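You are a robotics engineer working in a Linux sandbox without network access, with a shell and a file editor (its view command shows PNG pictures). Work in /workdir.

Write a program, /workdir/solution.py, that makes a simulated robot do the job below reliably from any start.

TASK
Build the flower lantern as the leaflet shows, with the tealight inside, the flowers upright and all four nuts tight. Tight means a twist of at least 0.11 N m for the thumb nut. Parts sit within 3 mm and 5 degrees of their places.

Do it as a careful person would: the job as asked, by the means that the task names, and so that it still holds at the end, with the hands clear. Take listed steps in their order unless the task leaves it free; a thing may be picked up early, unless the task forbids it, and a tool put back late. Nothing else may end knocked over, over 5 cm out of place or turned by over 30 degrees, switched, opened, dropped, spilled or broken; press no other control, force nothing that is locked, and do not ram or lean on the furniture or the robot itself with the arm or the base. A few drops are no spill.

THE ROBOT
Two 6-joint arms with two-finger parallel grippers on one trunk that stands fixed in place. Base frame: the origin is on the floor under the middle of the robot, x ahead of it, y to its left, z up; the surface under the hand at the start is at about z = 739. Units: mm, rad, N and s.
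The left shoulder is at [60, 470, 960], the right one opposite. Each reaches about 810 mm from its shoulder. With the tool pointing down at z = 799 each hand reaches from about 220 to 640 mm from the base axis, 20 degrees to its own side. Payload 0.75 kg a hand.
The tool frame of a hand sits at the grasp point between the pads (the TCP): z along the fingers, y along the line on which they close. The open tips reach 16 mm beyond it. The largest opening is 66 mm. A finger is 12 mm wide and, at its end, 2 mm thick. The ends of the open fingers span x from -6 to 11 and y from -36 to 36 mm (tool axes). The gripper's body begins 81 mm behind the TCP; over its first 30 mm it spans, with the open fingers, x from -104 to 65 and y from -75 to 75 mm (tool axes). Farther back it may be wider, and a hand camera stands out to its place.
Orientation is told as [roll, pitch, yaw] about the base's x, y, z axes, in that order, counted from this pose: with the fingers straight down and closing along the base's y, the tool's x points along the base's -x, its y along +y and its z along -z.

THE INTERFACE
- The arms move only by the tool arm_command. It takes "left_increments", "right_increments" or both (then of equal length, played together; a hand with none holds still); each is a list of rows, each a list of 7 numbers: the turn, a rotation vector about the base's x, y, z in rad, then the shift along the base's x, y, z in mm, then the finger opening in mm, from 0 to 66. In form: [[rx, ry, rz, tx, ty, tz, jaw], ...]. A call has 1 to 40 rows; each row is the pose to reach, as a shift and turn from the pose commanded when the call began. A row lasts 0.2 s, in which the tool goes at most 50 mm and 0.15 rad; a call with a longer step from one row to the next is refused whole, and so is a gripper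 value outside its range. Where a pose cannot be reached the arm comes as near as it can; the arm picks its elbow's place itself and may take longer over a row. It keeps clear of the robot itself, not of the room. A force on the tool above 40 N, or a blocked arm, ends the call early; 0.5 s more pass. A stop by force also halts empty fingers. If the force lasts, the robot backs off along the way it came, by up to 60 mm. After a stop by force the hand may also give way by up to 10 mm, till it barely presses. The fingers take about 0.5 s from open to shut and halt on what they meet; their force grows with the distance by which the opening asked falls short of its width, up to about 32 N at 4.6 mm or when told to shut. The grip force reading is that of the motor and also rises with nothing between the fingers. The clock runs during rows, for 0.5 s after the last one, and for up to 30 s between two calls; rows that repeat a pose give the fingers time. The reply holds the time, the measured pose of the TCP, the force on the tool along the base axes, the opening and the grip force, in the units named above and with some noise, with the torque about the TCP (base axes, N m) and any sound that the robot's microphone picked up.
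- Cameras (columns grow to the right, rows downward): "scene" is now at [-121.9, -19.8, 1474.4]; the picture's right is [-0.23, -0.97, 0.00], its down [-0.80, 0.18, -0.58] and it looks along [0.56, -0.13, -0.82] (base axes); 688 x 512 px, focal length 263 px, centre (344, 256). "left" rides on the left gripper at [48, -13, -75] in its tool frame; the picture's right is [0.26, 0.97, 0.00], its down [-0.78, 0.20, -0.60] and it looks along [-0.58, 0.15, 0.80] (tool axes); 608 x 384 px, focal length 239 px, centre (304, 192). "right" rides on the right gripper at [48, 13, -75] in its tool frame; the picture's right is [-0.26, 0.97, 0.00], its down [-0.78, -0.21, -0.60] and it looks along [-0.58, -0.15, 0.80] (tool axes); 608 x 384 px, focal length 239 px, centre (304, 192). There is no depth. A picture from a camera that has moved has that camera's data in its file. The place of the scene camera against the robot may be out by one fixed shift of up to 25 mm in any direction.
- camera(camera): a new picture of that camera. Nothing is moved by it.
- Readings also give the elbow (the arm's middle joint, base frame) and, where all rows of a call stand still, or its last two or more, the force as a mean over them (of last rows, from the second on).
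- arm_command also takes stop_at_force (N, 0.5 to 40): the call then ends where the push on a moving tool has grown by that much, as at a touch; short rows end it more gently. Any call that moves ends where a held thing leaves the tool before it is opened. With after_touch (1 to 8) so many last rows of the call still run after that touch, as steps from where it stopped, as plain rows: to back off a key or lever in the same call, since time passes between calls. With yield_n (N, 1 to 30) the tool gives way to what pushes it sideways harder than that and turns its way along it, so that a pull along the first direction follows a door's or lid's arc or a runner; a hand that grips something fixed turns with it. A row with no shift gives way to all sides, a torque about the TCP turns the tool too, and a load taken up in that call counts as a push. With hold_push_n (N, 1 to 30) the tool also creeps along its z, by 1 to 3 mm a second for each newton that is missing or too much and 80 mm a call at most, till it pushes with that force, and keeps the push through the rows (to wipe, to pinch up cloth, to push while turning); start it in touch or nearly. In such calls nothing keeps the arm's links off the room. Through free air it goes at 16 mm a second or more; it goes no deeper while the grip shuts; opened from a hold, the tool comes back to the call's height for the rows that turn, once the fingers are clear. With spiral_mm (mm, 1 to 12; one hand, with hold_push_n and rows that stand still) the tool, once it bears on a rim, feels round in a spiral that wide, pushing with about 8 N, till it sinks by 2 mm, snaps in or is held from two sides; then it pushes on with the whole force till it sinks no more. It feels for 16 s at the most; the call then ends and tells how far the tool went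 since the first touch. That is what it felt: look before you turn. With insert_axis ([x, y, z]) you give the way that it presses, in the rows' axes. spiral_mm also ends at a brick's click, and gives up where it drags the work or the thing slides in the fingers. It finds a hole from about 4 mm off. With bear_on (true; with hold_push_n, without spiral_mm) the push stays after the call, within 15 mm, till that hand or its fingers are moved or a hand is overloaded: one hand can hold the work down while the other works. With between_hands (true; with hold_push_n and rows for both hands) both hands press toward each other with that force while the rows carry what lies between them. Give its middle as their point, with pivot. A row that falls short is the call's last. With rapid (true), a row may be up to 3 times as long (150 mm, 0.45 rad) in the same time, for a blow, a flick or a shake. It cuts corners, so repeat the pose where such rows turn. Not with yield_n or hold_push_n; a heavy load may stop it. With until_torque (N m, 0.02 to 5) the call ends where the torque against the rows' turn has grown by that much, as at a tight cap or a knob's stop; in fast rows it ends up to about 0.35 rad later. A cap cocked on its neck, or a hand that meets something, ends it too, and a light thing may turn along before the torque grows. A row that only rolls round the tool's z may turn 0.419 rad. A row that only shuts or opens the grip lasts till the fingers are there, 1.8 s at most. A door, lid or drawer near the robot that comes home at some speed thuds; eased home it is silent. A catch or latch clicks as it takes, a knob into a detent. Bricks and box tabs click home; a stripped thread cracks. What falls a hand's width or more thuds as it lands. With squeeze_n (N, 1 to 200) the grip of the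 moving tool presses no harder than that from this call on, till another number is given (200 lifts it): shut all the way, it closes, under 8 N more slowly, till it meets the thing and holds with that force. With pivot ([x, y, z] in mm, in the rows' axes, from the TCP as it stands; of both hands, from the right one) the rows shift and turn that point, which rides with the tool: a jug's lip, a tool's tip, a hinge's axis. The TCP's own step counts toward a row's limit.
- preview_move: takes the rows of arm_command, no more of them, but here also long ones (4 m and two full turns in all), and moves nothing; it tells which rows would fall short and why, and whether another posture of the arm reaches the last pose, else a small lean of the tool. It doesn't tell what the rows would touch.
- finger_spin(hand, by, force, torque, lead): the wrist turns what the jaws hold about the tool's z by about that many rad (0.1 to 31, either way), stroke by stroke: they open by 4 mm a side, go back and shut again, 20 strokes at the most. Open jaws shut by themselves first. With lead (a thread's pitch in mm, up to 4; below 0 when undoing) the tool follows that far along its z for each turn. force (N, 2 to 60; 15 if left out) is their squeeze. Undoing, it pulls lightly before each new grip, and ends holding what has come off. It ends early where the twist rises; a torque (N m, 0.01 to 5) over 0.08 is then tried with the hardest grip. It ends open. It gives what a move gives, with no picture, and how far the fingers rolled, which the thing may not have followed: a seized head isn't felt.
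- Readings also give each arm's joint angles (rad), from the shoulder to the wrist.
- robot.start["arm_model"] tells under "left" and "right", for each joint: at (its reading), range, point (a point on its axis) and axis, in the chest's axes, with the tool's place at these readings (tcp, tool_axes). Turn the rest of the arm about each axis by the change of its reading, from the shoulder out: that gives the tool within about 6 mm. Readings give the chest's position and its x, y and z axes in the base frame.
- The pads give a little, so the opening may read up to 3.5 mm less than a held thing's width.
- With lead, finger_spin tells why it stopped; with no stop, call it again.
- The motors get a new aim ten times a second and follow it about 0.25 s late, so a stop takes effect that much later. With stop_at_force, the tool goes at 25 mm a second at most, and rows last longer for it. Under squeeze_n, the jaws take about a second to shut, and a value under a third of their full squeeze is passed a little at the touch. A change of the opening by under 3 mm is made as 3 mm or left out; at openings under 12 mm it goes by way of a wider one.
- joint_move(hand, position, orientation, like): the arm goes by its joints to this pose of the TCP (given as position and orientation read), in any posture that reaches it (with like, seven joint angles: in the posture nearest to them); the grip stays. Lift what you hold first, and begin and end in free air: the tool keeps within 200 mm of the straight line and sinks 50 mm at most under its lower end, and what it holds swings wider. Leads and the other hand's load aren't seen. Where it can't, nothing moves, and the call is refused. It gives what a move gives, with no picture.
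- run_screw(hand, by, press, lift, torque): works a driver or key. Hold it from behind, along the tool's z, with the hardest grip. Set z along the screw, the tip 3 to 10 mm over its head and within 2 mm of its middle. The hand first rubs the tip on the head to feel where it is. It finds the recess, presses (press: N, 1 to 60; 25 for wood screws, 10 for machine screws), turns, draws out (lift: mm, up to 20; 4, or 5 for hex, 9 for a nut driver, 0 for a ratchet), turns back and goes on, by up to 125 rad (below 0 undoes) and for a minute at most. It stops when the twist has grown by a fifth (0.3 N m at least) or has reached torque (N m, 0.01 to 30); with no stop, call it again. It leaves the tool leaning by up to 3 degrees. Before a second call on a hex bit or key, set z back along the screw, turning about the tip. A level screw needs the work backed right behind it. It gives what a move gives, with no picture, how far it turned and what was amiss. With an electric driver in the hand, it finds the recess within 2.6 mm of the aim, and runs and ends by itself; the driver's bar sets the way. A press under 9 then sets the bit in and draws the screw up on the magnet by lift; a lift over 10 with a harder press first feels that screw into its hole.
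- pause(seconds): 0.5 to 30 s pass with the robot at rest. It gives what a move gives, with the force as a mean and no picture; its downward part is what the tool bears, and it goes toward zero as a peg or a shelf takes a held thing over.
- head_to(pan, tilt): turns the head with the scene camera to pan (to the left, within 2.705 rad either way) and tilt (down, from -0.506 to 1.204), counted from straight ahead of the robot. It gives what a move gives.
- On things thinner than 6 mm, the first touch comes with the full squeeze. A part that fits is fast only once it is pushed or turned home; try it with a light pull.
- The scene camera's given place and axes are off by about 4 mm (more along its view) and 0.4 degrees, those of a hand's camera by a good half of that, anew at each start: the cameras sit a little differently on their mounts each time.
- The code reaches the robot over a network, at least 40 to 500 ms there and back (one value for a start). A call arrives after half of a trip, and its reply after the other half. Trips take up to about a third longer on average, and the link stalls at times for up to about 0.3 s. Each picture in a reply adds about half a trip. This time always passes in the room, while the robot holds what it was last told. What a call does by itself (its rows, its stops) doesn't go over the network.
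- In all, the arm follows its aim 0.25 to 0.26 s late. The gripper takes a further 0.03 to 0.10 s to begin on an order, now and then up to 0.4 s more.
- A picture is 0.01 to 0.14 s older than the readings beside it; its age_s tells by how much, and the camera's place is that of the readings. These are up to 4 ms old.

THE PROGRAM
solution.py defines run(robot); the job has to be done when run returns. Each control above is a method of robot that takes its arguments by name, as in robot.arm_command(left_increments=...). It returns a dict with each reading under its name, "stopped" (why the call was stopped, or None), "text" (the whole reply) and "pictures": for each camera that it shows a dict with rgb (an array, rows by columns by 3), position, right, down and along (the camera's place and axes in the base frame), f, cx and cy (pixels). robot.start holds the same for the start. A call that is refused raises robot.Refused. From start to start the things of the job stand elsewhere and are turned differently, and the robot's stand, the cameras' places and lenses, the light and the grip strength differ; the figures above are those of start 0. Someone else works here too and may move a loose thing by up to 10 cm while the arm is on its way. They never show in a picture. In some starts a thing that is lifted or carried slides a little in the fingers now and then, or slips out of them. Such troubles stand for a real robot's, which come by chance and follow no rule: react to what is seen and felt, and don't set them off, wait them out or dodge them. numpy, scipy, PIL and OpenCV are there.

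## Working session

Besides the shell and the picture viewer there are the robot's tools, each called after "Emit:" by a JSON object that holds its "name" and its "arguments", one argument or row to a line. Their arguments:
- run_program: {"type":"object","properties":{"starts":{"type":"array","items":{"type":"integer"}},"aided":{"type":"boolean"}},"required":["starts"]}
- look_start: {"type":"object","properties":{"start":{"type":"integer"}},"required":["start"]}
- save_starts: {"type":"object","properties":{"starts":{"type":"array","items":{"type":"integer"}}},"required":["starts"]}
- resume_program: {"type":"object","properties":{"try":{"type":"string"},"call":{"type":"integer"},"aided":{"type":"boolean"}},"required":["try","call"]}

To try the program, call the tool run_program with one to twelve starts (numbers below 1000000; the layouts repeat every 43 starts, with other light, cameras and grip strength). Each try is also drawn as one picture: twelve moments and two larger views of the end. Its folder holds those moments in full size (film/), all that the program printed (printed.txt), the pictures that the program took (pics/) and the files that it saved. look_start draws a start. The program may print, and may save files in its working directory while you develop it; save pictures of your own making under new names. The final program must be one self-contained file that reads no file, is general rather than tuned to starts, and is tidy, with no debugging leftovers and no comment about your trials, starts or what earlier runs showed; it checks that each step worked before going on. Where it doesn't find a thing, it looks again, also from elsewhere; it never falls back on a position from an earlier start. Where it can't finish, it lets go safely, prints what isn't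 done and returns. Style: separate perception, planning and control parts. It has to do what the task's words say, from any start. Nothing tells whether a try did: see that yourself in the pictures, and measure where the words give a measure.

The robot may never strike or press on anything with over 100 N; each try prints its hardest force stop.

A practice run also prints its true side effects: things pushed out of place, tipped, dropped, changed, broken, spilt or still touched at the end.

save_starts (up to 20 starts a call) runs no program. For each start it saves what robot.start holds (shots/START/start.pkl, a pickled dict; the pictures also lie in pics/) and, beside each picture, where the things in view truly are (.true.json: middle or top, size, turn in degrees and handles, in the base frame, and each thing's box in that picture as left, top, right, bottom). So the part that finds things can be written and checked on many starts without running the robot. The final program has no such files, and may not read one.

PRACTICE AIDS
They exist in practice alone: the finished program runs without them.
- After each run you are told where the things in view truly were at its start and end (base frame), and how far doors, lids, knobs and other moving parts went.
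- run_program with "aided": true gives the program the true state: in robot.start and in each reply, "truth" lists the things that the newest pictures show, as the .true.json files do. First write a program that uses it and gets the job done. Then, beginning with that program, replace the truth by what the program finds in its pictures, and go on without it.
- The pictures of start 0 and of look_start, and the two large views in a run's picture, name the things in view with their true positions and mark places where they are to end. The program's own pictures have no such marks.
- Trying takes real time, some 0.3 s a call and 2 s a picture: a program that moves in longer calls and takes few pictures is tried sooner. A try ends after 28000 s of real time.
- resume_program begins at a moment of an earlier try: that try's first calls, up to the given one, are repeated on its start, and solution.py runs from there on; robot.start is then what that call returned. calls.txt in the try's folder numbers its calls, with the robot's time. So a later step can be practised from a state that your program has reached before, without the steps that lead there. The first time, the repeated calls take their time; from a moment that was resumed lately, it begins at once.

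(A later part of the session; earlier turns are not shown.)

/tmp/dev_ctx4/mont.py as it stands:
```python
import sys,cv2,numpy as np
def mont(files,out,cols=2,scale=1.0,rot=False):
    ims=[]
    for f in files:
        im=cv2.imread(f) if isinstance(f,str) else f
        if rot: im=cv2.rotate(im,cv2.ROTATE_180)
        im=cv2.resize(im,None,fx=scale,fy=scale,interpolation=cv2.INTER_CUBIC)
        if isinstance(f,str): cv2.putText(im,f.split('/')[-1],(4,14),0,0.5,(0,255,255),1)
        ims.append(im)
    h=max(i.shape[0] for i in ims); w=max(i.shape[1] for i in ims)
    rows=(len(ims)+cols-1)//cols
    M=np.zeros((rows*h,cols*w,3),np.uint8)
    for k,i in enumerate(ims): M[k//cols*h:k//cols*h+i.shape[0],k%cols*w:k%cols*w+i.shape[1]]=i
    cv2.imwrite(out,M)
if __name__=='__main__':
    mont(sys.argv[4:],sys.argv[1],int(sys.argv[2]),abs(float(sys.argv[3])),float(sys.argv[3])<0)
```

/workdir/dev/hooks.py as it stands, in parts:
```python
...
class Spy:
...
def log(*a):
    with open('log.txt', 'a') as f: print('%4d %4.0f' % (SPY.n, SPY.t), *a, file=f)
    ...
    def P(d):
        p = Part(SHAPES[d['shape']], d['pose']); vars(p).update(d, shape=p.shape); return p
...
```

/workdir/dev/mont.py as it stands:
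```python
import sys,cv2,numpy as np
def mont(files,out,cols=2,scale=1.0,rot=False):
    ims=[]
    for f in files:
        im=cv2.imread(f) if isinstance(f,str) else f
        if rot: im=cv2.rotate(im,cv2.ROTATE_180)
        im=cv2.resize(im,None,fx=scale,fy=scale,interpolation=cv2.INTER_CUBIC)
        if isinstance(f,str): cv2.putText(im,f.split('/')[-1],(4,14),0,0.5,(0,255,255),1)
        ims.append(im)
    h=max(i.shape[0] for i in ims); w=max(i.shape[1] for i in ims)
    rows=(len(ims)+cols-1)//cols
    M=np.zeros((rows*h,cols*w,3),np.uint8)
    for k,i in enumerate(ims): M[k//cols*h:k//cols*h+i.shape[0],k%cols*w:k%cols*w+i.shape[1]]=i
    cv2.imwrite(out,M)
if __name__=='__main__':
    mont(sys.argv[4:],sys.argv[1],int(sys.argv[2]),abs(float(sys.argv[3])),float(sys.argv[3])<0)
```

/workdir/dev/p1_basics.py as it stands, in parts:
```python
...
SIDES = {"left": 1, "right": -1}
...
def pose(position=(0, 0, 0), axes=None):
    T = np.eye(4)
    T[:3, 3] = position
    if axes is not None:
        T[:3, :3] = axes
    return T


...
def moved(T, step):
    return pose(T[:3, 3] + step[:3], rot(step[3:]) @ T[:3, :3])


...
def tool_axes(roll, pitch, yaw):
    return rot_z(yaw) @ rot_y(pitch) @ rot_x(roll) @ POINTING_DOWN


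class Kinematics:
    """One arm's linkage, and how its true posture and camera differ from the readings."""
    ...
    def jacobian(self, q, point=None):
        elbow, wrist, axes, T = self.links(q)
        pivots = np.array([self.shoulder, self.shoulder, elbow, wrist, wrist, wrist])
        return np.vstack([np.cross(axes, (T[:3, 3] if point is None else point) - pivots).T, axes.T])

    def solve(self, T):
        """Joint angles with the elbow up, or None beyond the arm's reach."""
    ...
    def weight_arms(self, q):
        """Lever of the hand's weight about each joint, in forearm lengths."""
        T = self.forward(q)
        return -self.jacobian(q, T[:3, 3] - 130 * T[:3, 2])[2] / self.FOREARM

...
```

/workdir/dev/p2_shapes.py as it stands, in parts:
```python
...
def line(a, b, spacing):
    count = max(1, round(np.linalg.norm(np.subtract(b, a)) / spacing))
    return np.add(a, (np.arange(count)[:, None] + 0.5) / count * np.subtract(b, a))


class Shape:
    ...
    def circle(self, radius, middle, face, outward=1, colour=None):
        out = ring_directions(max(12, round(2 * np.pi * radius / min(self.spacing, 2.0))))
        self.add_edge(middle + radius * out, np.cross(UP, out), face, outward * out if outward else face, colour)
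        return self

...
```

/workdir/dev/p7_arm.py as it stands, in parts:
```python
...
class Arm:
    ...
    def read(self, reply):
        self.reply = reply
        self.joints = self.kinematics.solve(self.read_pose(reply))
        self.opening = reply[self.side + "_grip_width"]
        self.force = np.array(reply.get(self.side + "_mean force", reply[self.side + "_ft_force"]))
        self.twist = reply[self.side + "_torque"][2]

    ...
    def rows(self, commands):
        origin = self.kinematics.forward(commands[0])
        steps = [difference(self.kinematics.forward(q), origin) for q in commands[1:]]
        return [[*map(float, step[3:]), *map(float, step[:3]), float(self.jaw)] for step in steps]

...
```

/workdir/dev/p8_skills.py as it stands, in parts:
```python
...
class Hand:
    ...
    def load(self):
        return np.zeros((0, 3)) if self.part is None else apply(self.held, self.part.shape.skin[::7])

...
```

View /tmp/m.png

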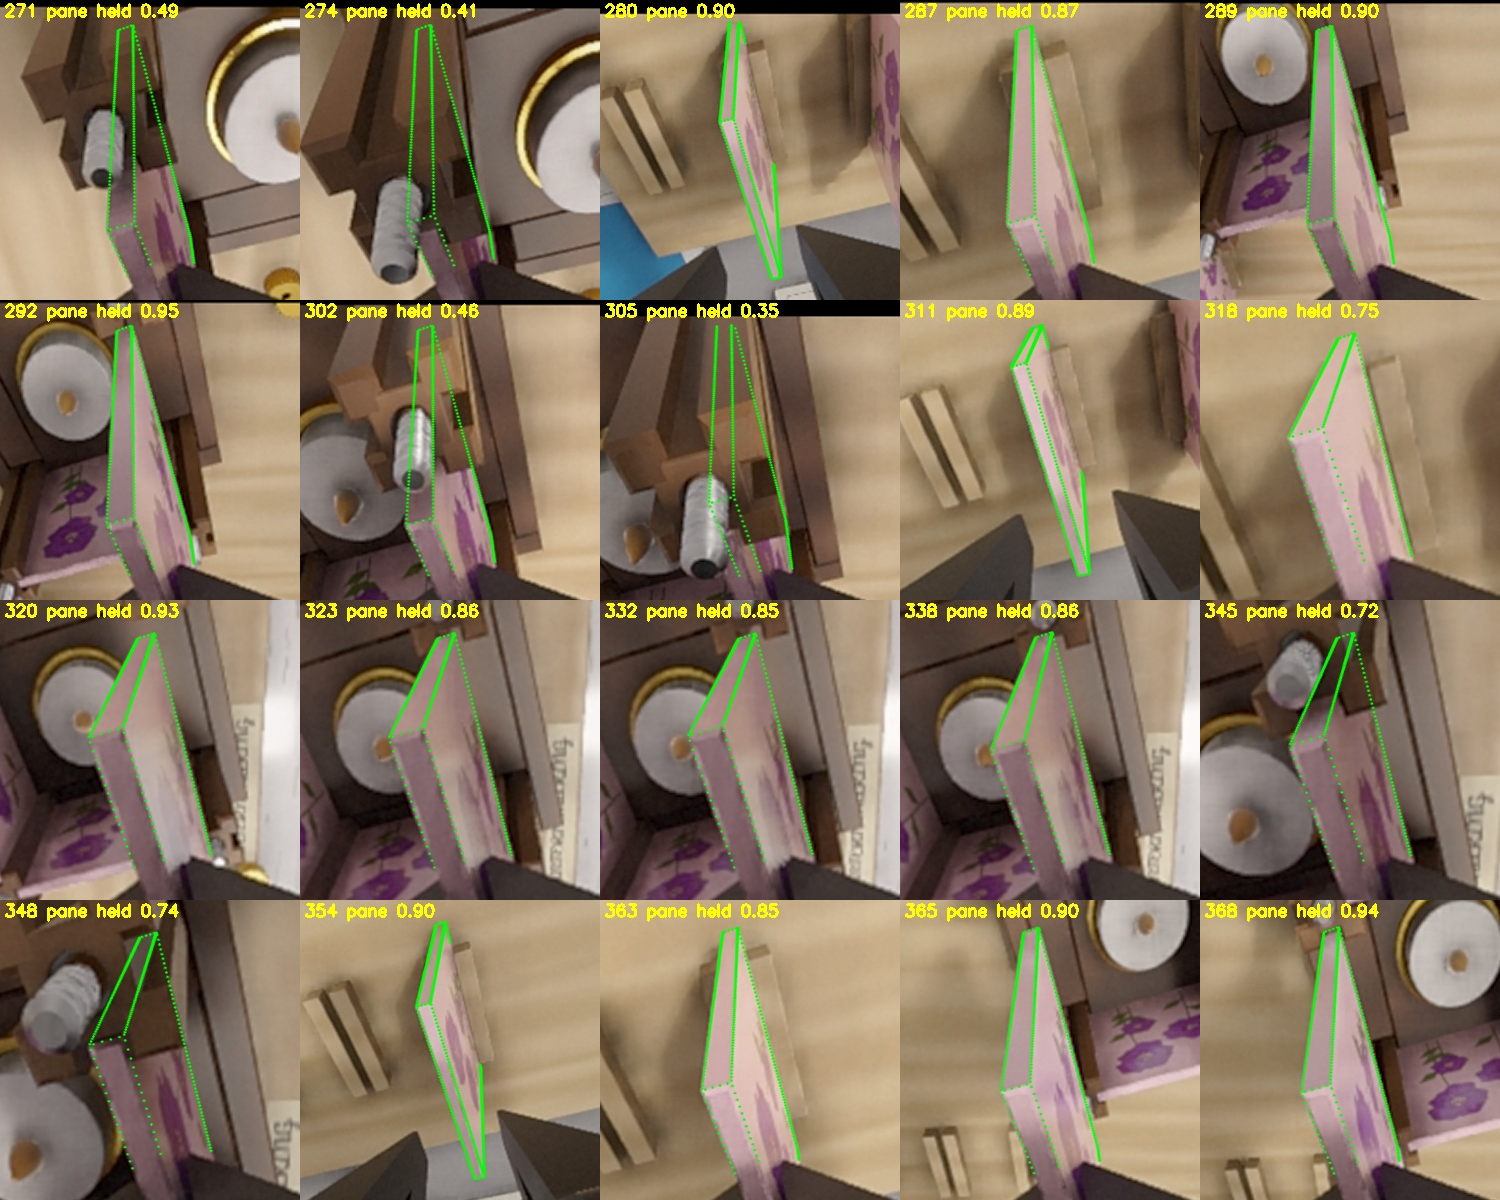

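```bash
cd /workdir; cat > dev/lg.sh <<'E'
# lg.sh RUN from to [grep -v pattern]
awk -v a=$2 -v b=$3 '$1>=a && $1<=b' /workdir/runs/$1/log.txt | grep -v "^.\{10\}        true" | grep -v "  \(nut\|roof\|post\|pane\|tealight\) 0\.[0-9][0-9] (" | grep -v "${4:-zzzz}" | sed 's/<run_path>.Trouble: //; s/  */ /g; s/\[ /[/g; s/\. / /g' | cut -c1-${W:-125}
E
bash dev/lg.sh 030_start4 62 2058 " held \| down \|at grip\| width\|above\|gripped\|lantern (" | awk '$1<200 || /BUILD|SHIFT|DRAG|TROUBLE|STOP| drag | put |seat [-0-9]|height/' | head -150
```

```text
 62 94 sites 1028.2 [(449, 53), (449, 53), (449, -147), (449, -147), (449, -147)]
 62 94 SHIFT roof (407.6 37.7 745.6 yaw 79.1 tilt 0.2) -> (425.3 201.1 746.0 yaw -0.4 tilt 0.0) left 5 40.4
 64 119 locate roof (407.5 37.7 745.3 yaw 79.2 tilt 0.4) [-0.2 -0 -0.3 -1.2 -3.3 1.1] 0.86 763
 78 136 put -0.4 [-8.3 5.7 9.1]
 82 140 locate roof (426.9 200.3 745.4 yaw -90.2 tilt 0.4) [0.7 0.3 -0.6 -1 -7.4 2.4] 0.86 718
 82 140 sites 1025.6 [(449, -27), (449, 53), (449, -147), (449, -147), (449, -147)]
 82 140 DRAG (568.5 -47.3 745.8 yaw 0.1 tilt 0.2) [-120 20 0.] 7 of 7 right [-40 -40 65.] 20
 85 148 locate base (568.7 -46.9 745.2 yaw 0.0 tilt 0.2) [0.2 0.4 -0.6 -1.1 1.8 -0.7] 0.88 1331
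 93 158 drag [-3.7 2.6 0.1 4 6.2 8.7] [10.3 5.8 0.5] 4.1
 94 159 drag [1.1 0.8 0.6 5.2 1.6 -2.5] [5.1 2.9 -2.3] 4.1
 95 161 drag [-2.1 0.2 0.5 -5.5 6.9 -3.7] [10.3 5.3 1.5] 4.1
 96 162 drag [0.4 0.1 0.9 -1.2 -2.6 2.9] [8.4 6 -0.2] 4.1
 97 164 drag [-0.5 -0.1 1 -1.8 -1.3 1.4] [8.1 5.3 0.3] 4.1
 98 165 drag [0.7 -1.6 1.2 6.2 -0.9 0.5] [8.3 5.2 0.2] 4.1
 103 171 locate base (446.3 -22.7 744.1 yaw 2.2 tilt 0.1) [-1.7 3 -1.1 -0.3 -1 37.9] 0.38 1316
 103 171 TROUBLE the base is not where it was ['work', 'step', 'step', 'move_lantern', 'drag', 'locate']
 162 263 sites 1018.8 [(464, -58), (444, 22), (444, -118), (444, -118), (444, -118)]
 162 263 BUILD tealight (430.2 -155.7 746.0 yaw -0.0 tilt 0.5) seat 0 right 5
 164 282 locate tealight (429.4 -155.7 745.3 yaw -0.0 tilt 0.1) [-0.8 0 -0.8 -0.6 7.2 -0.1] 0.96 308
 173 292 locate base (463.1 -58.3 744.6 yaw -38.2 tilt 0.2) [-0.5 -0.1 -0.8 -0.3 0.1 -2.7] 0.86 975
 176 296 locate base (463.0 -58.3 744.3 yaw -38.2 tilt 0.4) [-0.2 -0 -0.3 0.8 -3.3 -0.2] 0.91 715
 180 301 in -6.4 [2.4 2.2 2.4]
 181 303 seat 0.3 [-0.6 -0.3 8.6]
 183 304 height 0.3
 187 308 locate base (463.1 -58.3 744.9 yaw -38.4 tilt 0.5) [0.1 -0.1 0.6 -2.2 -1.7 -2.7] 0.90 1229
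 187 308 at seat tealight 0 [0.2 0.5 -0.1 4.1 -10.3 0 ] 0.87 302
 187 308 sites 1018.5 [(443, 22), (443, -118), (443, -118), (443, -118)]
 187 308 DRAG (463.1 -58.3 744.9 yaw -38.4 tilt 0.5) [-20 80 0.] 5 of 5 left [-40 40 65.] 20
 190 318 locate base (463.8 -57.8 744.5 yaw -38.1 tilt 0.4) [0.8 0.6 -0.3 0.9 1.7 4.9] 0.82 1454
 198 328 drag [4.1 6.1 0.2 6 -0.4 9.6] [7.6 -11.2 1.6] 4.1
 199 329 drag [-3.4 -1.8 0.4 -2 2.9 7.4] [6.3 -9.6 0.7] 4.1
 200 331 drag [1.5 0.3 0.8 -0.1 1.5 -1.6] [5.4 -9.1 1.4] 4.1
 201 332 drag [0.8 1.7 1 0.6 -3.5 -5.8] [5.2 -9.8 0.6] 4.1
 206 338 BUILD post (630.3 250.2 746.2 yaw -0.4 tilt 0.6) seat 0 left 25
 231 373 seat 4.4 [-3 3.9 10.7]
 233 374 height 4.7
 235 380 seat 1.8 [-0.7 1.7 2.2]
 237 380 height 2.4
 239 386 seat 6.1 [-6.9 7.4 4.7]
 241 386 height 5.8
 315 516 seat 4.2 [-7.3 6.8 6.3]
 317 517 height 3.9
 319 523 seat -0.5 [3.6 -3.4 9 ]
 321 524 height -0.3
 325 528 BUILD post (556.6 251.0 744.7 yaw 89.8 tilt 0.6) seat 3 left 30
 350 563 seat 1.1 [0.4 -1.8 6.8]
 352 564 height 1.0
 356 569 BUILD post (555.3 178.9 745.4 yaw 91.0 tilt 0.5) seat 2 left 15
 381 604 seat 4.6 [-0.9 1.6 14.1]
 383 605 height 5.9
 385 610 seat 5.8 [1.2 -2.8 9.9]
 387 611 height 3.9
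 389 616 seat 1.4 [1 -3.5 3.4]
 391 618 height 1.4
 395 622 BUILD post (630.6 178.3 745.5 yaw 0.0 tilt 0.6) seat 1 left 25
 420 657 seat 1.1 [-0.4 1 7.1]
 422 658 height 1.2
 426 663 SHIFT nut (523.1 -187.5 746.2 yaw 0.0 tilt 1.0) -> (511.6 -324.5 746.0 yaw -0.4 tilt 0.0) right 0 3.0
 440 687 put -0.5 [-9 -3.5 9.5]
 444 691 DRAG (453.6 20.3 743.6 yaw -38.0 tilt 0.3) [0 -160 0.] 9 of 9 right [40 -40 85.] 20
 451 703 drag [0.1 -6.8 0.2 -9.6 4.6 -8.4] [5.3 9.2 0 ] 17.3
 452 705 drag [0.1 -0.7 0 -4.7 4.9 -2.1] [6 8.6 -0.6] 17.3
 453 706 drag [-0.2 0.3 0.2 -2.5 1.7 -1.6] [4.8 8.6 0.1] 17.3
 454 707 drag [0.7 -0.7 0.1 1.8 -0.8 7.9] [5.4 8.5 -0.1] 17.3
 455 709 drag [-0.6 0.9 0.2 0 -3.1 -6 ] [5.9 8.3 -0.9] 17.3
 456 710 drag [-0.5 -1.1 0.2 1.6 -3.2 -1.4] [5.3 8.5 -1.2] 17.3
 457 711 drag [0 0.7 0.2 -6.8 2.3 0.6] [5 7.3 0.9] 17.3
 458 713 drag [-0.1 -0.4 0.4 -0.6 -0.5 4.3] [5.5 7 -0.2] 17.3
 463 719 SHIFT nut (461.4 -293.4 745.6 yaw 0.0 tilt 0.9) -> (393.7 -23.7 746.0 yaw -0.4 tilt 0.0) right 0 5.3
 478 746 put -0.6 [-6.7 -10.1 6.7]
 482 750 SHIFT nut (386.5 -260.7 744.8 yaw -0.0 tilt 0.2) -> (572.1 -264.9 746.0 yaw -0.4 tilt 0.0) right 0 7.4
 496 778 put 8.1 [-4.4 7.6 37.9]
 496 778 TROUBLE something is in the way of the nut ['work', 'step', 'step', 'move_lantern', 'shift', 'put']
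 497 779 STOP stopped in row 1 (right hand): the force on the tool passed its limit at 40 N (the readings are from after the 
 556 873 SHIFT nut (530.9 -273.9 754.1 yaw 17.5 tilt 89.8) -> (572.1 -264.9 746.0 yaw -0.4 tilt 0.0) right 60 6.4
 564 896 STOP stopped in row 1 (right hand): the force on the tool passed its limit at 40 N (the readings are from after the 
 565 897 TROUBLE the grip missed the nut ['work', 'step', 'step', 'move_lantern', 'shift', 'take', 'grasp']
 625 992 DRAG (455.7 -139.1 745.0 yaw -39.2 tilt 0.4) [0 -60 0.] 4 of 4 right [40 -40 85.] 0
 632 1016 drag [2.2 -7 0 -10.2 4.5 -3.2] [5.7 7.8 1.6] 17.3
 633 1018 drag [-0.5 -1 -0.1 -0.3 -1.7 -6.8] [5.4 7.8 2.4] 17.3
 634 1019 drag [-0.3 0.3 0 -3.6 1.8 3.4] [5.6 7.8 3.7] 17.3
 639 1025 DRAG (457.5 -198.8 744.5 yaw -41.0 tilt 0.2) [0 20 0.] 2 of 2 right [-40 40 85.] 0
 647 1039 drag [-1.5 2.6 -0.4 4.4 -1.3 7.8] [-5.7 -7.7 0.5] 17.3
 652 1045 DRAG (458.1 -182.0 744.6 yaw -42.6 tilt 0.3) [40 220 0.] 12 of 12 right [-40 -40 85.] 20
 662 1063 drag [-2.3 3.3 -0.2 2.2 -1.1 2 ] [-5.5 -6.4 3.5] 17.3
 663 1064 drag [-1.9 0.3 -0.2 -2.2 6.7 5 ] [-4 -8.4 5.5] 17.3
 664 1066 drag [-1.3 -0.7 -0.2 -4 4.4 0.8] [-5.1 -10.3 8 ] 17.3
 665 1067 drag [-1.3 1.8 -0.1 6.5 0.6 3.1] [-4.4 -10.4 8 ] 17.3
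 666 1069 drag [-1.8 1.2 -0.3 1.1 4.4 1.5] [-4 -13.2 11.1] 17.3
 667 1070 drag [5.1 -5.3 0 -10.8 -4.5 -6.2] [-9.3 -12.5 12.7] 17.3
 668 1072 drag [5.8 -4.7 0.2 1.5 -2.8 -16.7] [-12.4 -10.9 12.4] 17.3
 669 1074 drag [1.2 -2.8 0.5 -4.9 -1.4 -1 ] [-13.7 -10.5 12.2] 17.3
 670 1075 drag [-7 6.5 0.5 5.3 8.1 11.6] [-10.4 -14.1 11.2] 17.3
 671 1076 drag [-9.6 5.5 0.5 -4.7 6.1 17.9] [-5.5 -15 12 ] 17.3
 672 1078 drag [-5.8 2 -0.1 5.3 14.4 1.8] [-0.5 -10 8.9] 17.5
 677 1084 DRAG (497.2 33.3 745.7 yaw -47.7 tilt 0.2) [-40 -200 0.] 11 of 11 right [40 -40 85.] 20
 687 1098 drag [2.1 -8.9 0.5 -8 2 -9.8] [7.1 11.5 1.1] 17.0
 688 1100 drag [4.2 -4.1 0.9 -8.7 -4.1 -9.7] [1 7.3 0.7] 17.0
 689 1102 drag [-2.4 3.6 0.6 -3.7 0.4 8.3] [4.1 7 0.1] 17.0
 690 1103 drag [-0.8 -0 0.5 2.2 -2.2 4.3] [6.9 9.6 1.2] 17.0
 691 1104 drag [0.6 -0.7 0.7 -2.7 2.9 1.5] [6.9 8.5 1.3] 17.0
 692 1106 drag [-3.8 4 0.6 0.1 3.7 3.5] [8 7.1 0 ] 17.0
 693 1108 drag [0.5 2.3 0.8 4.4 0.6 4.6] [7.3 5.3 -0.4] 17.0
 694 1109 drag [-0 -0.5 1 4.8 -2.8 -2.9] [6 6.6 -0.1] 17.0
 695 1110 drag [2 -2.3 1 1.3 -2.4 0.3] [5 6.3 0.4] 17.0
 696 1112 drag [-0.1 -0.6 0.7 2.7 -4.9 -3 ] [5.8 6.2 -1.7] 17.0
 701 1118 DRAG (450.3 -168.7 745.0 yaw -50.4 tilt 0.3) [60 200 0.] 11 of 11 right [40 -40 85.] 20
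 708 1132 drag [-3.8 5.7 -0.1 0.8 11.8 4.7] [-5.8 -8.3 5 ] 17.3
 709 1134 drag [-0.9 -1.1 -0 6.1 1.7 0.4] [-5.5 -7.4 5.2] 17.3
 710 1135 drag [2.7 -1.7 0.2 -5.7 -4.3 -1.6] [-9.7 -7.8 7.4] 17.3
 711 1137 drag [0.7 -1.5 0.4 0.2 2.1 -3 ] [-11.1 -8.6 8.7] 17.3
 712 1138 drag [-5.8 4.9 0.3 1 9.8 4.8] [-7.4 -11.5 9.7] 17.3
 713 1140 drag [1 -1.7 0.3 1.4 -2.4 1.4] [-10.8 -12.4 9.5] 17.3
 714 1141 drag [-3.6 3.7 0.4 0.8 2.5 3.7] [-8 -13.1 9.7] 17.3
 715 1142 drag [-2.1 0.6 0.4 -5.5 5.6 6.2] [-6.4 -12.6 9.5] 17.3
 716 1144 drag [-1 1.6 0.5 4.2 3.6 2.6] [-6.9 -14.4 9 ] 17.3
 717 1145 drag [-1.1 -1.3 0.8 0.2 -1.8 -5.9] [-7.1 -14.3 10.3] 17.3
 722 1151 DRAG (506.3 34.6 745.5 yaw -52.8 tilt 0.4) [-60 -180 0.] 10 of 10 right [40 -40 85.] 20
 729 1162 drag [3 -6.1 0.1 -3.6 2.2 -1.9] [7.5 10.7 1 ] 17.3
 730 1164 drag [9.8 -10.7 0.3 -20.9 -6.3 -18.6] [-1.5 7.9 11 ] 17.3
 731 1165 drag [-9.4 6.5 0.5 7.1 13.6 6 ] [6.4 9.8 2.3] 17.3
 732 1167 drag [-4 4.1 0.2 1.2 -0.7 10.7] [8.7 9 1 ] 17.3
 733 1168 drag [-2.2 3 0.6 2.8 1.3 10.4] [9 6.8 0.7] 17.3
 734 1170 drag [-0.6 -0.1 0.5 1.5 -1.5 -8.4] [7.7 6.4 -0.5] 17.3
 735 1172 drag [1.4 1.1 0.6 -1.9 -4.3 11.3] [6.4 5.8 -1.5] 17.3
 736 1173 drag [-0 -0.3 0.4 1.7 2.3 -7.5] [5.9 6.2 -1.7] 17.3
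 737 1174 drag [1.5 -2 0.9 -1.3 -4.2 -1.2] [4.8 5.9 -1.9] 17.3
 742 1180 SHIFT nut (398.7 -327.1 745.3 yaw 0.0 tilt 0.4) -> (587.1 -265.0 746.0 yaw -0.4 tilt 0.0) right 0 7.5
 758 1205 put 11.3 [-16.1 -13.5 25.8]
 758 1205 TROUBLE something is in the way of the nut ['work', 'step', 'step', 'move_lantern', 'shift', 'put']
 821 1318 put -2.4 [-6.2 -3.1 6 ]
 825 1322 DRAG (446.1 -143.0 744.6 yaw -52.9 tilt 0.4) [0 -60 0.] 4 of 4 right [40 -40 85.] 0
 835 1337 drag [1.1 -5.8 0 -16.7 -0.4 -11 ] [5.7 7.9 1 ] 17.3
 836 1338 drag [-1 0.2 0 -0.7 3.4 4 ] [5.5 8.1 2.6] 17.3
 837 1340 drag [0.2 -1.7 -0 0.1 4.2 2.8] [5.5 8.3 2.3] 17.3
 842 1346 DRAG (446.3 -201.9 744.5 yaw -52.5 tilt 0.3) [0 60 0.] 4 of 4 right [-40 40 85.] 10
 852 1360 drag [-3.9 4.5 0.1 2.1 4.9 7.2] [-6.3 -8.8 5.4] 17.3
 853 1362 drag [-2.6 2.7 0 6.8 4.7 5.1] [-5.9 -10.5 5.7] 17.3
 854 1363 drag [-1.7 -1.2 0.2 -7.4 5.3 2.9] [-4.9 -11.9 7.4] 17.3
 859 1369 DRAG (448.0 -138.3 744.8 yaw -50.0 tilt 0.2) [0 -60 0.] 4 of 4 right [40 -40 85.] 0
 866 1381 drag [2 -5 0 -9.9 -0.3 -6.9] [5.9 6.9 2.6] 17.3
 867 1382 drag [-0.7 -1.6 0.3 -4.4 4.1 -4.3] [5.4 8.2 2 ] 17.3
 868 1384 drag [-0 -0.1 0.5 3.8 2 -0.2] [5.4 7.2 2.3] 17.3
 873 1390 DRAG (448.5 -197.7 744.6 yaw -49.2 tilt 0.3) [0 60 0.] 4 of 4 right [-40 40 85.] 10
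 882 1404 drag [-1.7 4.4 0.2 5.6 0.4 5.5] [-6.1 -8 2.4] 17.3
 883 1406 drag [-1.1 0.5 0.1 4.5 4.7 2.7] [-5.6 -8.4 2.7] 17.3
 884 1407 drag [-1.7 0.3 0 0.7 -3.2 -0.7] [-5.8 -9.5 3.9] 17.3
 889 1413 DRAG (452.2 -137.6 744.8 yaw -47.3 tilt 0.3) [0 -60 0.] 4 of 4 right [40 -40 85.] 0
 896 1425 drag [1.9 -7.2 -0.1 -7.6 1.2 -12.7] [5.1 7.9 2.6] 17.3
 897 1427 drag [0 -1.3 0.1 -2.1 2.3 -4.2] [4.8 8.5 3.3] 17.3
```

```bash
cd /workdir; awk '$1==62 || $1==162' runs/030_start4/log.txt | grep -i "pane\|lantern" | cut -c1-120; python3 - <<'E'
import pickle,numpy as np
np.set_printoptions(precision=1,suppress=True,linewidth=200)
S=pickle.load(open('/workdir/runs/030_start4/state/0062.pkl','rb'))
print(S['board']); print([(p['shape'],p['pose'][:3,3]) for p in S['racks']])
for k,a in S['arms'].items(): print(k,(a['errors']*([1e3]*12+[1]*3+[1e3]*3)), a['stand'][:3,3])
E
ls runs/030_start4/pics | head -5; ls runs/030_start4/pics | wc -l; cat dev/off.py
```

```text
  62   94    lantern (453.0 5.1 749.9 yaw 6.3 tilt 0.2) 0.18 7627
  62   94    lantern (568.5 -47.3 745.8 yaw 0.1 tilt 0.2) 0.88 8661
  62   94    pane 0.62 (596.3 -313.0 789.0 yaw -0.3 tilt 2.2) 0.86 1465 6
  62   94    pane 0.60 (597.3 -201.3 788.8 yaw -0.3 tilt 2.1) 0.88 1754 6
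  62   94    pane 0.55 (597.9 -144.5 788.3 yaw -0.2 tilt 2.5) 0.88 1988 6
  62   94    pane 0.54 (765.7 -227.1 789.3 yaw 89.8 tilt 0.7) 0.55 1286 6
 162  263    lantern (443.4 -22.4 744.4 yaw 5.1 tilt 0.3) 0.28 8007
 162  263    lantern (420.3 204.9 746.1 yaw -3.3 tilt 0.1) 0.18 6948
 162  263    lantern (420.4 204.9 746.1 yaw 86.7 tilt 0.1) 0.18 6941
 162  263    lantern (420.4 204.9 746.0 yaw -93.3 tilt 0.1) 0.18 6943
 162  263    lantern (419.0 202.5 747.4 yaw 178.1 tilt 0.2) 0.18 6876
 162  263    lantern (463.6 -58.1 745.4 yaw -38.0 tilt 0.2) 0.87 9191
 162  263    pane 0.90 (441.3 192.0 737.0 yaw 93.8 tilt 90.2) 0.96 28 6
 162  263    pane 0.88 (451.3 213.4 738.2 yaw 176.4 tilt 90.3) 0.91 298 6
 162  263    pane 0.86 (419.7 190.5 737.0 yaw 91.3 tilt 90.5) 0.97 80 6
 162  263    pane 0.85 (431.0 210.4 737.0 yaw 64.6 tilt 90.0) 0.41 29 6
 162  263    pane 0.81 (410.1 213.7 737.6 yaw -177.7 tilt 89.5) 0.99 227 6
[[  1.    0.    0.  528.7]
 [ -0.    1.    0.  -24.6]
 [  0.    0.    1.  746. ]
 [  0.    0.    0.    1. ]]
[('rack', array([ 596.6, -311.4,  746. ])), ('rack', array([ 597.6, -199.7,  746. ])), ('rack', array([ 598.4, -142.7,  746. ])), ('rack', array([ 766.2, -227.3,  746. ]))]
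left [  1.3  13.   -8.6 -21.2 -27.1 -35.    0.   -0.2  -0.4   3.8   0.2   0.   -4.6   0.9   5.7   2.    0.6  -0.1] [ 6.1 -2.6 -4.4]
right [ 13.8  12.4   2.6 -64.4 -14.5 -15.2   0.   -1.4  -0.6 -12.4  -1.6   0.   -2.8  -1.4   5.   -4.2   0.4   0.1] [ 6.1 -2.6 -4.4]
000_left.json
000_left.png
000_right.json
000_right.png
000_scene.json
1166
# offline: views of a run's pictures with the cached calibration
exec(open('/workdir/dev/lib.py').read())
import json,re
class FakeRobot:
    def __init__(s,start): s.start=start
def offline_kin(start):
    st=pickle.load(open('/workdir/shots/%d/start.pkl'%start,'rb')); E=pickle.load(open('/workdir/dev/cal/%d.pkl'%start,'rb')); K={}
    for k in SIDES: K[k]=Arm(FakeRobot(st),k).kinematics; K[k].errors,K[k].stand=E[k]
    return K
def load_view(run,n,K,opening):
    f=glob.glob('/workdir/runs/%s/pics/%03d_*.json'%(run,n))[0]; side=re.search(r'_(left|right)\.json',f).group(1)
    p=json.load(open(f)); p['rgb']=cv2.imread(f[:-4]+'png')[...,::-1].copy(); return View(p,side,K[side],opening)
```

```bash
cd /workdir; export OMP_NUM_THREADS=1 OPENBLAS_NUM_THREADS=1; cat > dev/lagdata.py <<'E'
exec(open('/workdir/dev/lib.py').read())
def lagdata(run):
    C=pickle.load(open('/workdir/runs/%s/calls.pkl'%run,'rb')); out=[]
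    K={s:Kinematics((60,470*SIDES[s],960),np.eye(4)) for s in SIDES}; order={}; prev={}
    rp=lambda r,s: pose(r[s+'_position'],tool_axes(*r[s+'_orientation']))
    for n,name,k,r in C:
        if name=='joint_move': s=k['hand']; order[s]=pose(k['position'],tool_axes(*k['orientation'])); prev[s]=K[s].solve(rp(r,s)); continue
        if name!='arm_command': continue
        s='left' if 'left_increments' in k else 'right'; rows=np.array(k[s+'_increments']); o=order[s]
        qs=[K[s].solve(moved(o,np.r_[w[3:6],w[:3]])) for w in [np.zeros(7),*rows]]
        order[s]=moved(o,np.r_[rows[-1][3:6],rows[-1][:3]]); q=K[s].solve(rp(r,s))
        odd=bool(r['stopped']) or 'short' in r['text'] or 'reach' in r['text']
        if r['stopped']: order[s]=rp(r,s)
        if all(x is not None for x in qs):
            out.append(dict(n=n,s=s,q=q,cmd=qs[-1],qs=np.array(qs),before=prev[s],w=K[s].weight_arms(q),f=np.array(r[s+'_ft_force']),tq=np.array(r[s+'_torque']),odd=odd,text=r['text'],J=K[s].jacobian(q),T=rp(r,s),jaw=rows[-1][6],t=r['t']))
        prev[s]=q
    return out
E
python3 - <<'E'
exec(open('/workdir/dev/lagdata.py').read())
D=lagdata('030_start16')
print(D[50]['text'][:900])
print([d['n'] for d in D if d['odd']])
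for d in D:
    if 143<=d['n']<=163 or 184<=d['n']<=200:
        tau=d['J'].T@np.r_[d['f'],d['tq']*1000]/1000
        print(d['n'],((d['cmd']-d['q'])*1e3).round(0),((d['q']-d['before'])*1e3).round(0),tau.round(2),d['f'])
E
```

```text
t: 135.3
left_position: [358.8, -22.0, 792.9]
left_orientation: [0.004, -0.058, -1.37]
left_ft_force: [0.0, -0.5, 0.5]
left_mean force: [0.29, -0.52, 0.64]
left_torque: [0.02, -0.02, 0.01]
left_grip_width: 46.1
left_grasp_force: 0.0
left_joint angles: [1.019, 0.955, 0.0, 0.93, 0.017, 1.203, -0.356]
left_elbow: [206.0, 231.9, 1085.1]
right_position: [256.7, -441.7, 1007.3]
right_orientation: [0.016, 0.028, 0.005]
right_ft_force: [1.0, 0.2, -0.4]
right_mean force: [0.49, -0.05, -0.08]
right_torque: [0.03, -0.01, 0.0]
right_grip_width: 65.9
right_grasp_force: 0.0
right_joint angles: [0.124, -0.504, 0.0, 2.224, 0.019, 1.449, 0.115]
right_elbow: [-32.0, -481.1, 1251.1]
left joints allow a turn about the tool's z of: [2.618, -3.316]
chest position: [-0.1, -0.1, 960.0]
chest axes: [[1.0, 0.0, 0.0], [0.0, 1.0, 0.0], [0.0, 0.0, 1.0]]
head pan, tilt: [0.084, 0.819]
[1219, 1491]
143 [  3. -51.  -4.  -5.  -4.   1.] [ 0. -3.  2.  1. -1. 10.] [-0.11 -0.07 -1.73 -0.12 -1.61 -0.02] [ 4.9 -7.7  0. ]
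144 [  3. -52.  -4.  -7.  -4.   3.] [ -0.  -1.   0.   3.  -0. -18.] [ 0.18  1.49  0.4   0.06 -0.36 -0.01] [ 1.6 -1.9 -2.6]
145 [  2. -23.  -4.  -4.   3.   7.] [  3.  -0.  33. -13. -36.  23.] [ 0.62 -0.91 -1.93  0.03 -1.36 -0.  ] [ 5.  -5.6  1.4]
146 [ -2. -18.   5.  -1.  -8.   2.] [ -0.  -0.  41.  -9. -44.  19.] [ 0.72 -1.1  -1.6   0.04 -0.94 -0.04] [ 3.7 -3.5  1.7]
147 [-2. -2. -5. -0.  2. -4.] [ -1.  -2.  69. -11. -81.  25.] [-0.29 -3.67 -3.07 -0.26 -1.02  0.01] [ 2.3 -4.2  6. ]
148 [-2. -3. -2. -2. -1. -3.] [ -0.  36.  66. -17. -97.  29.] [ 0.47 -1.09 -0.72  0.01 -0.17 -0.01] [0.9 0.1 1.8]
150 [ 2. -8.  1. -5. -8.  2.] [  6.  19.  52. -33. -76.  29.] [ 0.27 -0.63 -0.32 -0.02  0.06 -0.01] [0.5 0.2 1.3]
151 [  1. -45.   7.  -2.  -3.   4.] [  1.  -5.  17.  -6. -12.   9.] [-0.15 -0.69 -2.97 -0.24 -1.91 -0.  ] [  6.5 -10.1  -0.9]
153 [  1. -48.  -9.  -1.  -2.  -1.] [-0. -3. -5. 10. 20. -8.] [-0.2   2.26  1.71  0.1   0.46 -0.01] [-1.5  1.5 -3.6]
154 [-1. -4. -4. -6. -9.  2.] [ -1.  12.  -1. -21. -55.  -8.] [ 0.27 -1.78 -0.09  0.08  0.64  0.01] [-1.7  3.5  4.1]
155 [ -0. -28.  -2.  -2.  -6.  -1.] [ 0. -0.  1. -3. -2.  3.] [ 0.19 -0.49 -0.42  0.09 -0.04  0.02] [ 0.9 -0.7  1. ]
157 [  0. -50. -12.  -5.   2.   6.] [ -0.  -6.  -2.   9.   8. -15.] [ 0.42  1.75  0.29  0.11 -0.38 -0.01] [ 2.4 -2.4 -3.5]
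158 [ 2. -9.  6. -9. -8.  7.] [  7.  -2.  41. -58. -53.  81.] [ 0.6  -1.56 -1.64  0.01 -0.58 -0.  ] [ 3.  -2.6  2.3]
159 [  0. -31.  -2.  -1.  -0.   2.] [ 1.  0.  3. -9. -5.  9.] [ 0.35 -2.58 -3.16 -0.14 -1.35  0.02] [ 5.  -6.3  3.1]
161 [  1. -34.  -2.   1.  -1.   0.] [-0. -0.  0.  0. -0. -0.] [ 0.16  0.22 -0.6  -0.01 -0.55 -0.01] [ 1.9 -2.5 -1.1]
162 [  1. -33.  -3.   4.   0.  -2.] [-0. -1.  1. -3. -2.  2.] [-0.12 -0.15 -1.23 -0.11 -0.83  0.01] [ 2.7 -4.4 -0.8]
163 [  1. -54. -10.   0.   0.   1.] [ -1. -52. -57.  47. 107. -62.] [0.31 2.17 1.66 0.26 0.44 0.  ] [-0.7  1.8 -3.5]
184 [-3. -7.  1.  3. -2. -1.] [ -2.   4.  36.   8. -39. -11.] [ 0.04 -1.58 -1.64 -0.02 -0.58 -0.01] [ 1.7 -3.   3.1]
185 [-1. -4. -1. -1. -0.  4.] [ -1.   7.  45.   3. -55.   3.] [-0.   -1.56 -1.43 -0.02 -0.37 -0.02] [ 1.2 -2.3  3.1]
186 [ 3. -4. -0. -6. -1.  4.] [  1.  20.  51.  -2. -70.   1.] [ 0.17 -1.17 -0.88  0.09 -0.13  0.  ] [ 0.8 -0.8  2.3]
187 [ 3. -1. -1. -5.  3.  5.] [   1.   38.   63.   -2. -107.    2.] [-0.23 -1.71 -1.88 -0.08 -0.66  0.01] [ 1.6 -3.8  2.8]
189 [  2.  13.  -4.   0. -12.  -1.] [  2.  19.   5.  -5. -28.   4.] [ 0.37 -7.41 -2.26  0.17  1.56 -0.04] [-2.6  6.1 16.4]
190 [  0. -19.   9.   2. -11.  -3.] [ 0.  1. -1. -2.  1.  1.] [-0.56 -4.39 -2.31 -0.15  0.09  0.  ] [-1.  -0.4  8.7]
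192 [  0. -47.  -7.   1.   1.  -3.] [-0. -0.  2.  1.  9. -1.] [-0.2   1.9   1.29 -0.07  0.02  0.  ] [-1.1  1.2 -3.9]
193 [  2.   3.  -2.  -2. -19.  -5.] [  1.  -1.   1.  -3. -16.  -9.] [-0.   -4.8  -0.45  0.05  1.83  0.04] [-3.9  7.3 11.6]
194 [  1. -26.  -1.   0.  -6.  -3.] [-0.  0. -0. -1.  0. -1.] [-0.15 -0.08 -0.03  0.04 -0.06  0.05] [-0.3  0.1  0. ]
196 [  2. -53.  -4.  -3.  -5.   0.] [ -1.  -2. -11.   3.  21.  -8.] [ 0.23  1.66  0.23  0.09 -0.54  0.  ] [ 1.7 -2.2 -3.8]
197 [ 2. -1.  2. -3. -9.  3.] [  2.  -1.  32.  -5. -48.  25.] [ 0.3  -4.24 -2.15  0.17  0.22  0.01] [0.4 0.5 8.7]
198 [  1. -32.   2.  -1.  -5.   5.] [ 0. -1.  2. -1. -4. -1.] [-0.45 -2.45 -3.17 -0.19 -1.36 -0.  ] [ 2.9 -7.1  3.3]
200 [  0. -35.   3.  -1.  -2.   2.] [ 0. -1.  2. -1. -1.  3.] [ 0.14 -0.58 -2.26 -0.02 -1.5   0.01] [ 4.  -6.7 -0.6]
```

```bash
cd /workdir; export OMP_NUM_THREADS=1 OPENBLAS_NUM_THREADS=1; cat > /tmp/lag.py <<'E'
exec(open('/workdir/dev/lagdata.py').read())
ims=[]
for run in sys.argv[1:]:
    D=[d for d in lagdata(run) if not d['odd']]
    if run=='030_start4': D=[d for d in D if d['n']<490]
    for s in SIDES:
        row=[]
        for j in range(6):
            im=np.full((240,240,3),255,np.uint8); P={1:[],-1:[]}
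            for d in D:
                if d['s']!=s: continue
                last=d['qs'][-1,j]-d['qs'][max(-3,-len(d['qs'])),j]; went=(d['q']-d['before'])[j]
                if abs(went)>0.01 and abs(last)>0.003 and went*last>0 and abs(d['f'][2])<7: P[int(np.sign(went))].append((d['w'][j],(d['cmd']-d['q'])[j]*1e3))
            sc=3 if j in(1,) else 4 if j==2 else 7; xs=100 if j<3 else 400
            cv2.line(im,(0,60 if j==1 else 120),(240,60 if j==1 else 120),(0,0,0))
            t=''
            for sg,col in ((1,(0,0,255)),(-1,(255,0,0))):
                p=np.array(P[sg])
                for w,e in p: cv2.circle(im,(int((20 if j in(1,2) else 120)+abs(w)*xs if j in (1,2) else 120+w*xs),int((60 if j==1 else 120)-e*sc)),2,col,-1)
                if j in(1,2,3,4):
                    c=np.polyfit(p[:,0],p[:,1],1); t+=' %+d: %.1f %+.1f w (sd %.1f)'%(sg,c[1],c[0],np.std(p[:,1]-np.polyval(c,p[:,0])))
                else: t+=' %+d: %.1f (sd %.1f)'%(sg,np.median(p[:,1]),p[:,1].std())
            print(run,s,j,t); row.append(im)
        ims+=row
mont(ims,'/tmp/m.png',6)
E
python3 /tmp/lag.py 030_start16 030_start4
```

```text
030_start16 left 0  +1: 3.7 (sd 2.0) -1: -2.5 (sd 1.5)
030_start16 left 1  +1: 9.0 -8.9 w (sd 2.9) -1: -4.1 -25.4 w (sd 2.9)
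030_start16 left 2  +1: 20.3 -16.9 w (sd 4.3) -1: -5.8 -6.4 w (sd 5.1)
030_start16 left 3  +1: 2.0 -29.9 w (sd 2.6) -1: -3.5 -32.8 w (sd 2.9)
030_start16 left 4  +1: 3.7 -26.5 w (sd 3.8) -1: -5.5 -6.4 w (sd 3.8)
030_start16 left 5  +1: 6.4 (sd 3.4) -1: -2.5 (sd 3.2)
030_start16 right 0  +1: 2.6 (sd 5.3) -1: -1.4 (sd 4.6)
030_start16 right 1  +1: 18.3 -13.4 w (sd 9.8) -1: -2.4 -25.9 w (sd 6.5)
030_start16 right 2  +1: -11.2 +19.1 w (sd 19.1) -1: 62.4 -72.5 w (sd 29.3)
030_start16 right 3  +1: 0.1 -76.5 w (sd 11.0) -1: -5.9 -30.5 w (sd 10.0)
030_start16 right 4  +1: -2.7 +113.0 w (sd 23.1) -1: -13.2 +60.7 w (sd 20.6)
030_start16 right 5  +1: 4.3 (sd 10.3) -1: -4.1 (sd 12.6)
030_start4 left 0  +1: 4.3 (sd 2.7) -1: -2.0 (sd 2.0)
030_start4 left 1  +1: 6.0 -5.6 w (sd 3.1) -1: -6.0 -23.1 w (sd 4.7)
030_start4 left 2  +1: 25.2 -22.7 w (sd 5.3) -1: -5.6 -10.4 w (sd 5.2)
030_start4 left 3  +1: 2.6 -42.2 w (sd 2.6) -1: -3.4 -42.8 w (sd 3.9)
030_start4 left 4  +1: 4.5 -37.4 w (sd 4.1) -1: -4.7 -14.3 w (sd 4.8)
030_start4 left 5  +1: 4.2 (sd 4.4) -1: -5.1 (sd 3.3)
030_start4 right 0  +1: 3.4 (sd 3.3) -1: -2.9 (sd 3.6)
030_start4 right 1  +1: 5.5 -5.5 w (sd 3.0) -1: -10.2 -18.8 w (sd 5.5)
030_start4 right 2  +1: 15.5 -15.3 w (sd 3.9) -1: 2.1 -17.4 w (sd 4.9)
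030_start4 right 3  +1: -0.3 -62.7 w (sd 4.6) -1: -1.3 -68.3 w (sd 3.8)
030_start4 right 4  +1: 4.4 -21.6 w (sd 3.5) -1: -4.5 +40.1 w (sd 5.0)
030_start4 right 5  +1: 4.1 (sd 3.3) -1: -3.5 (sd 4.1)
```

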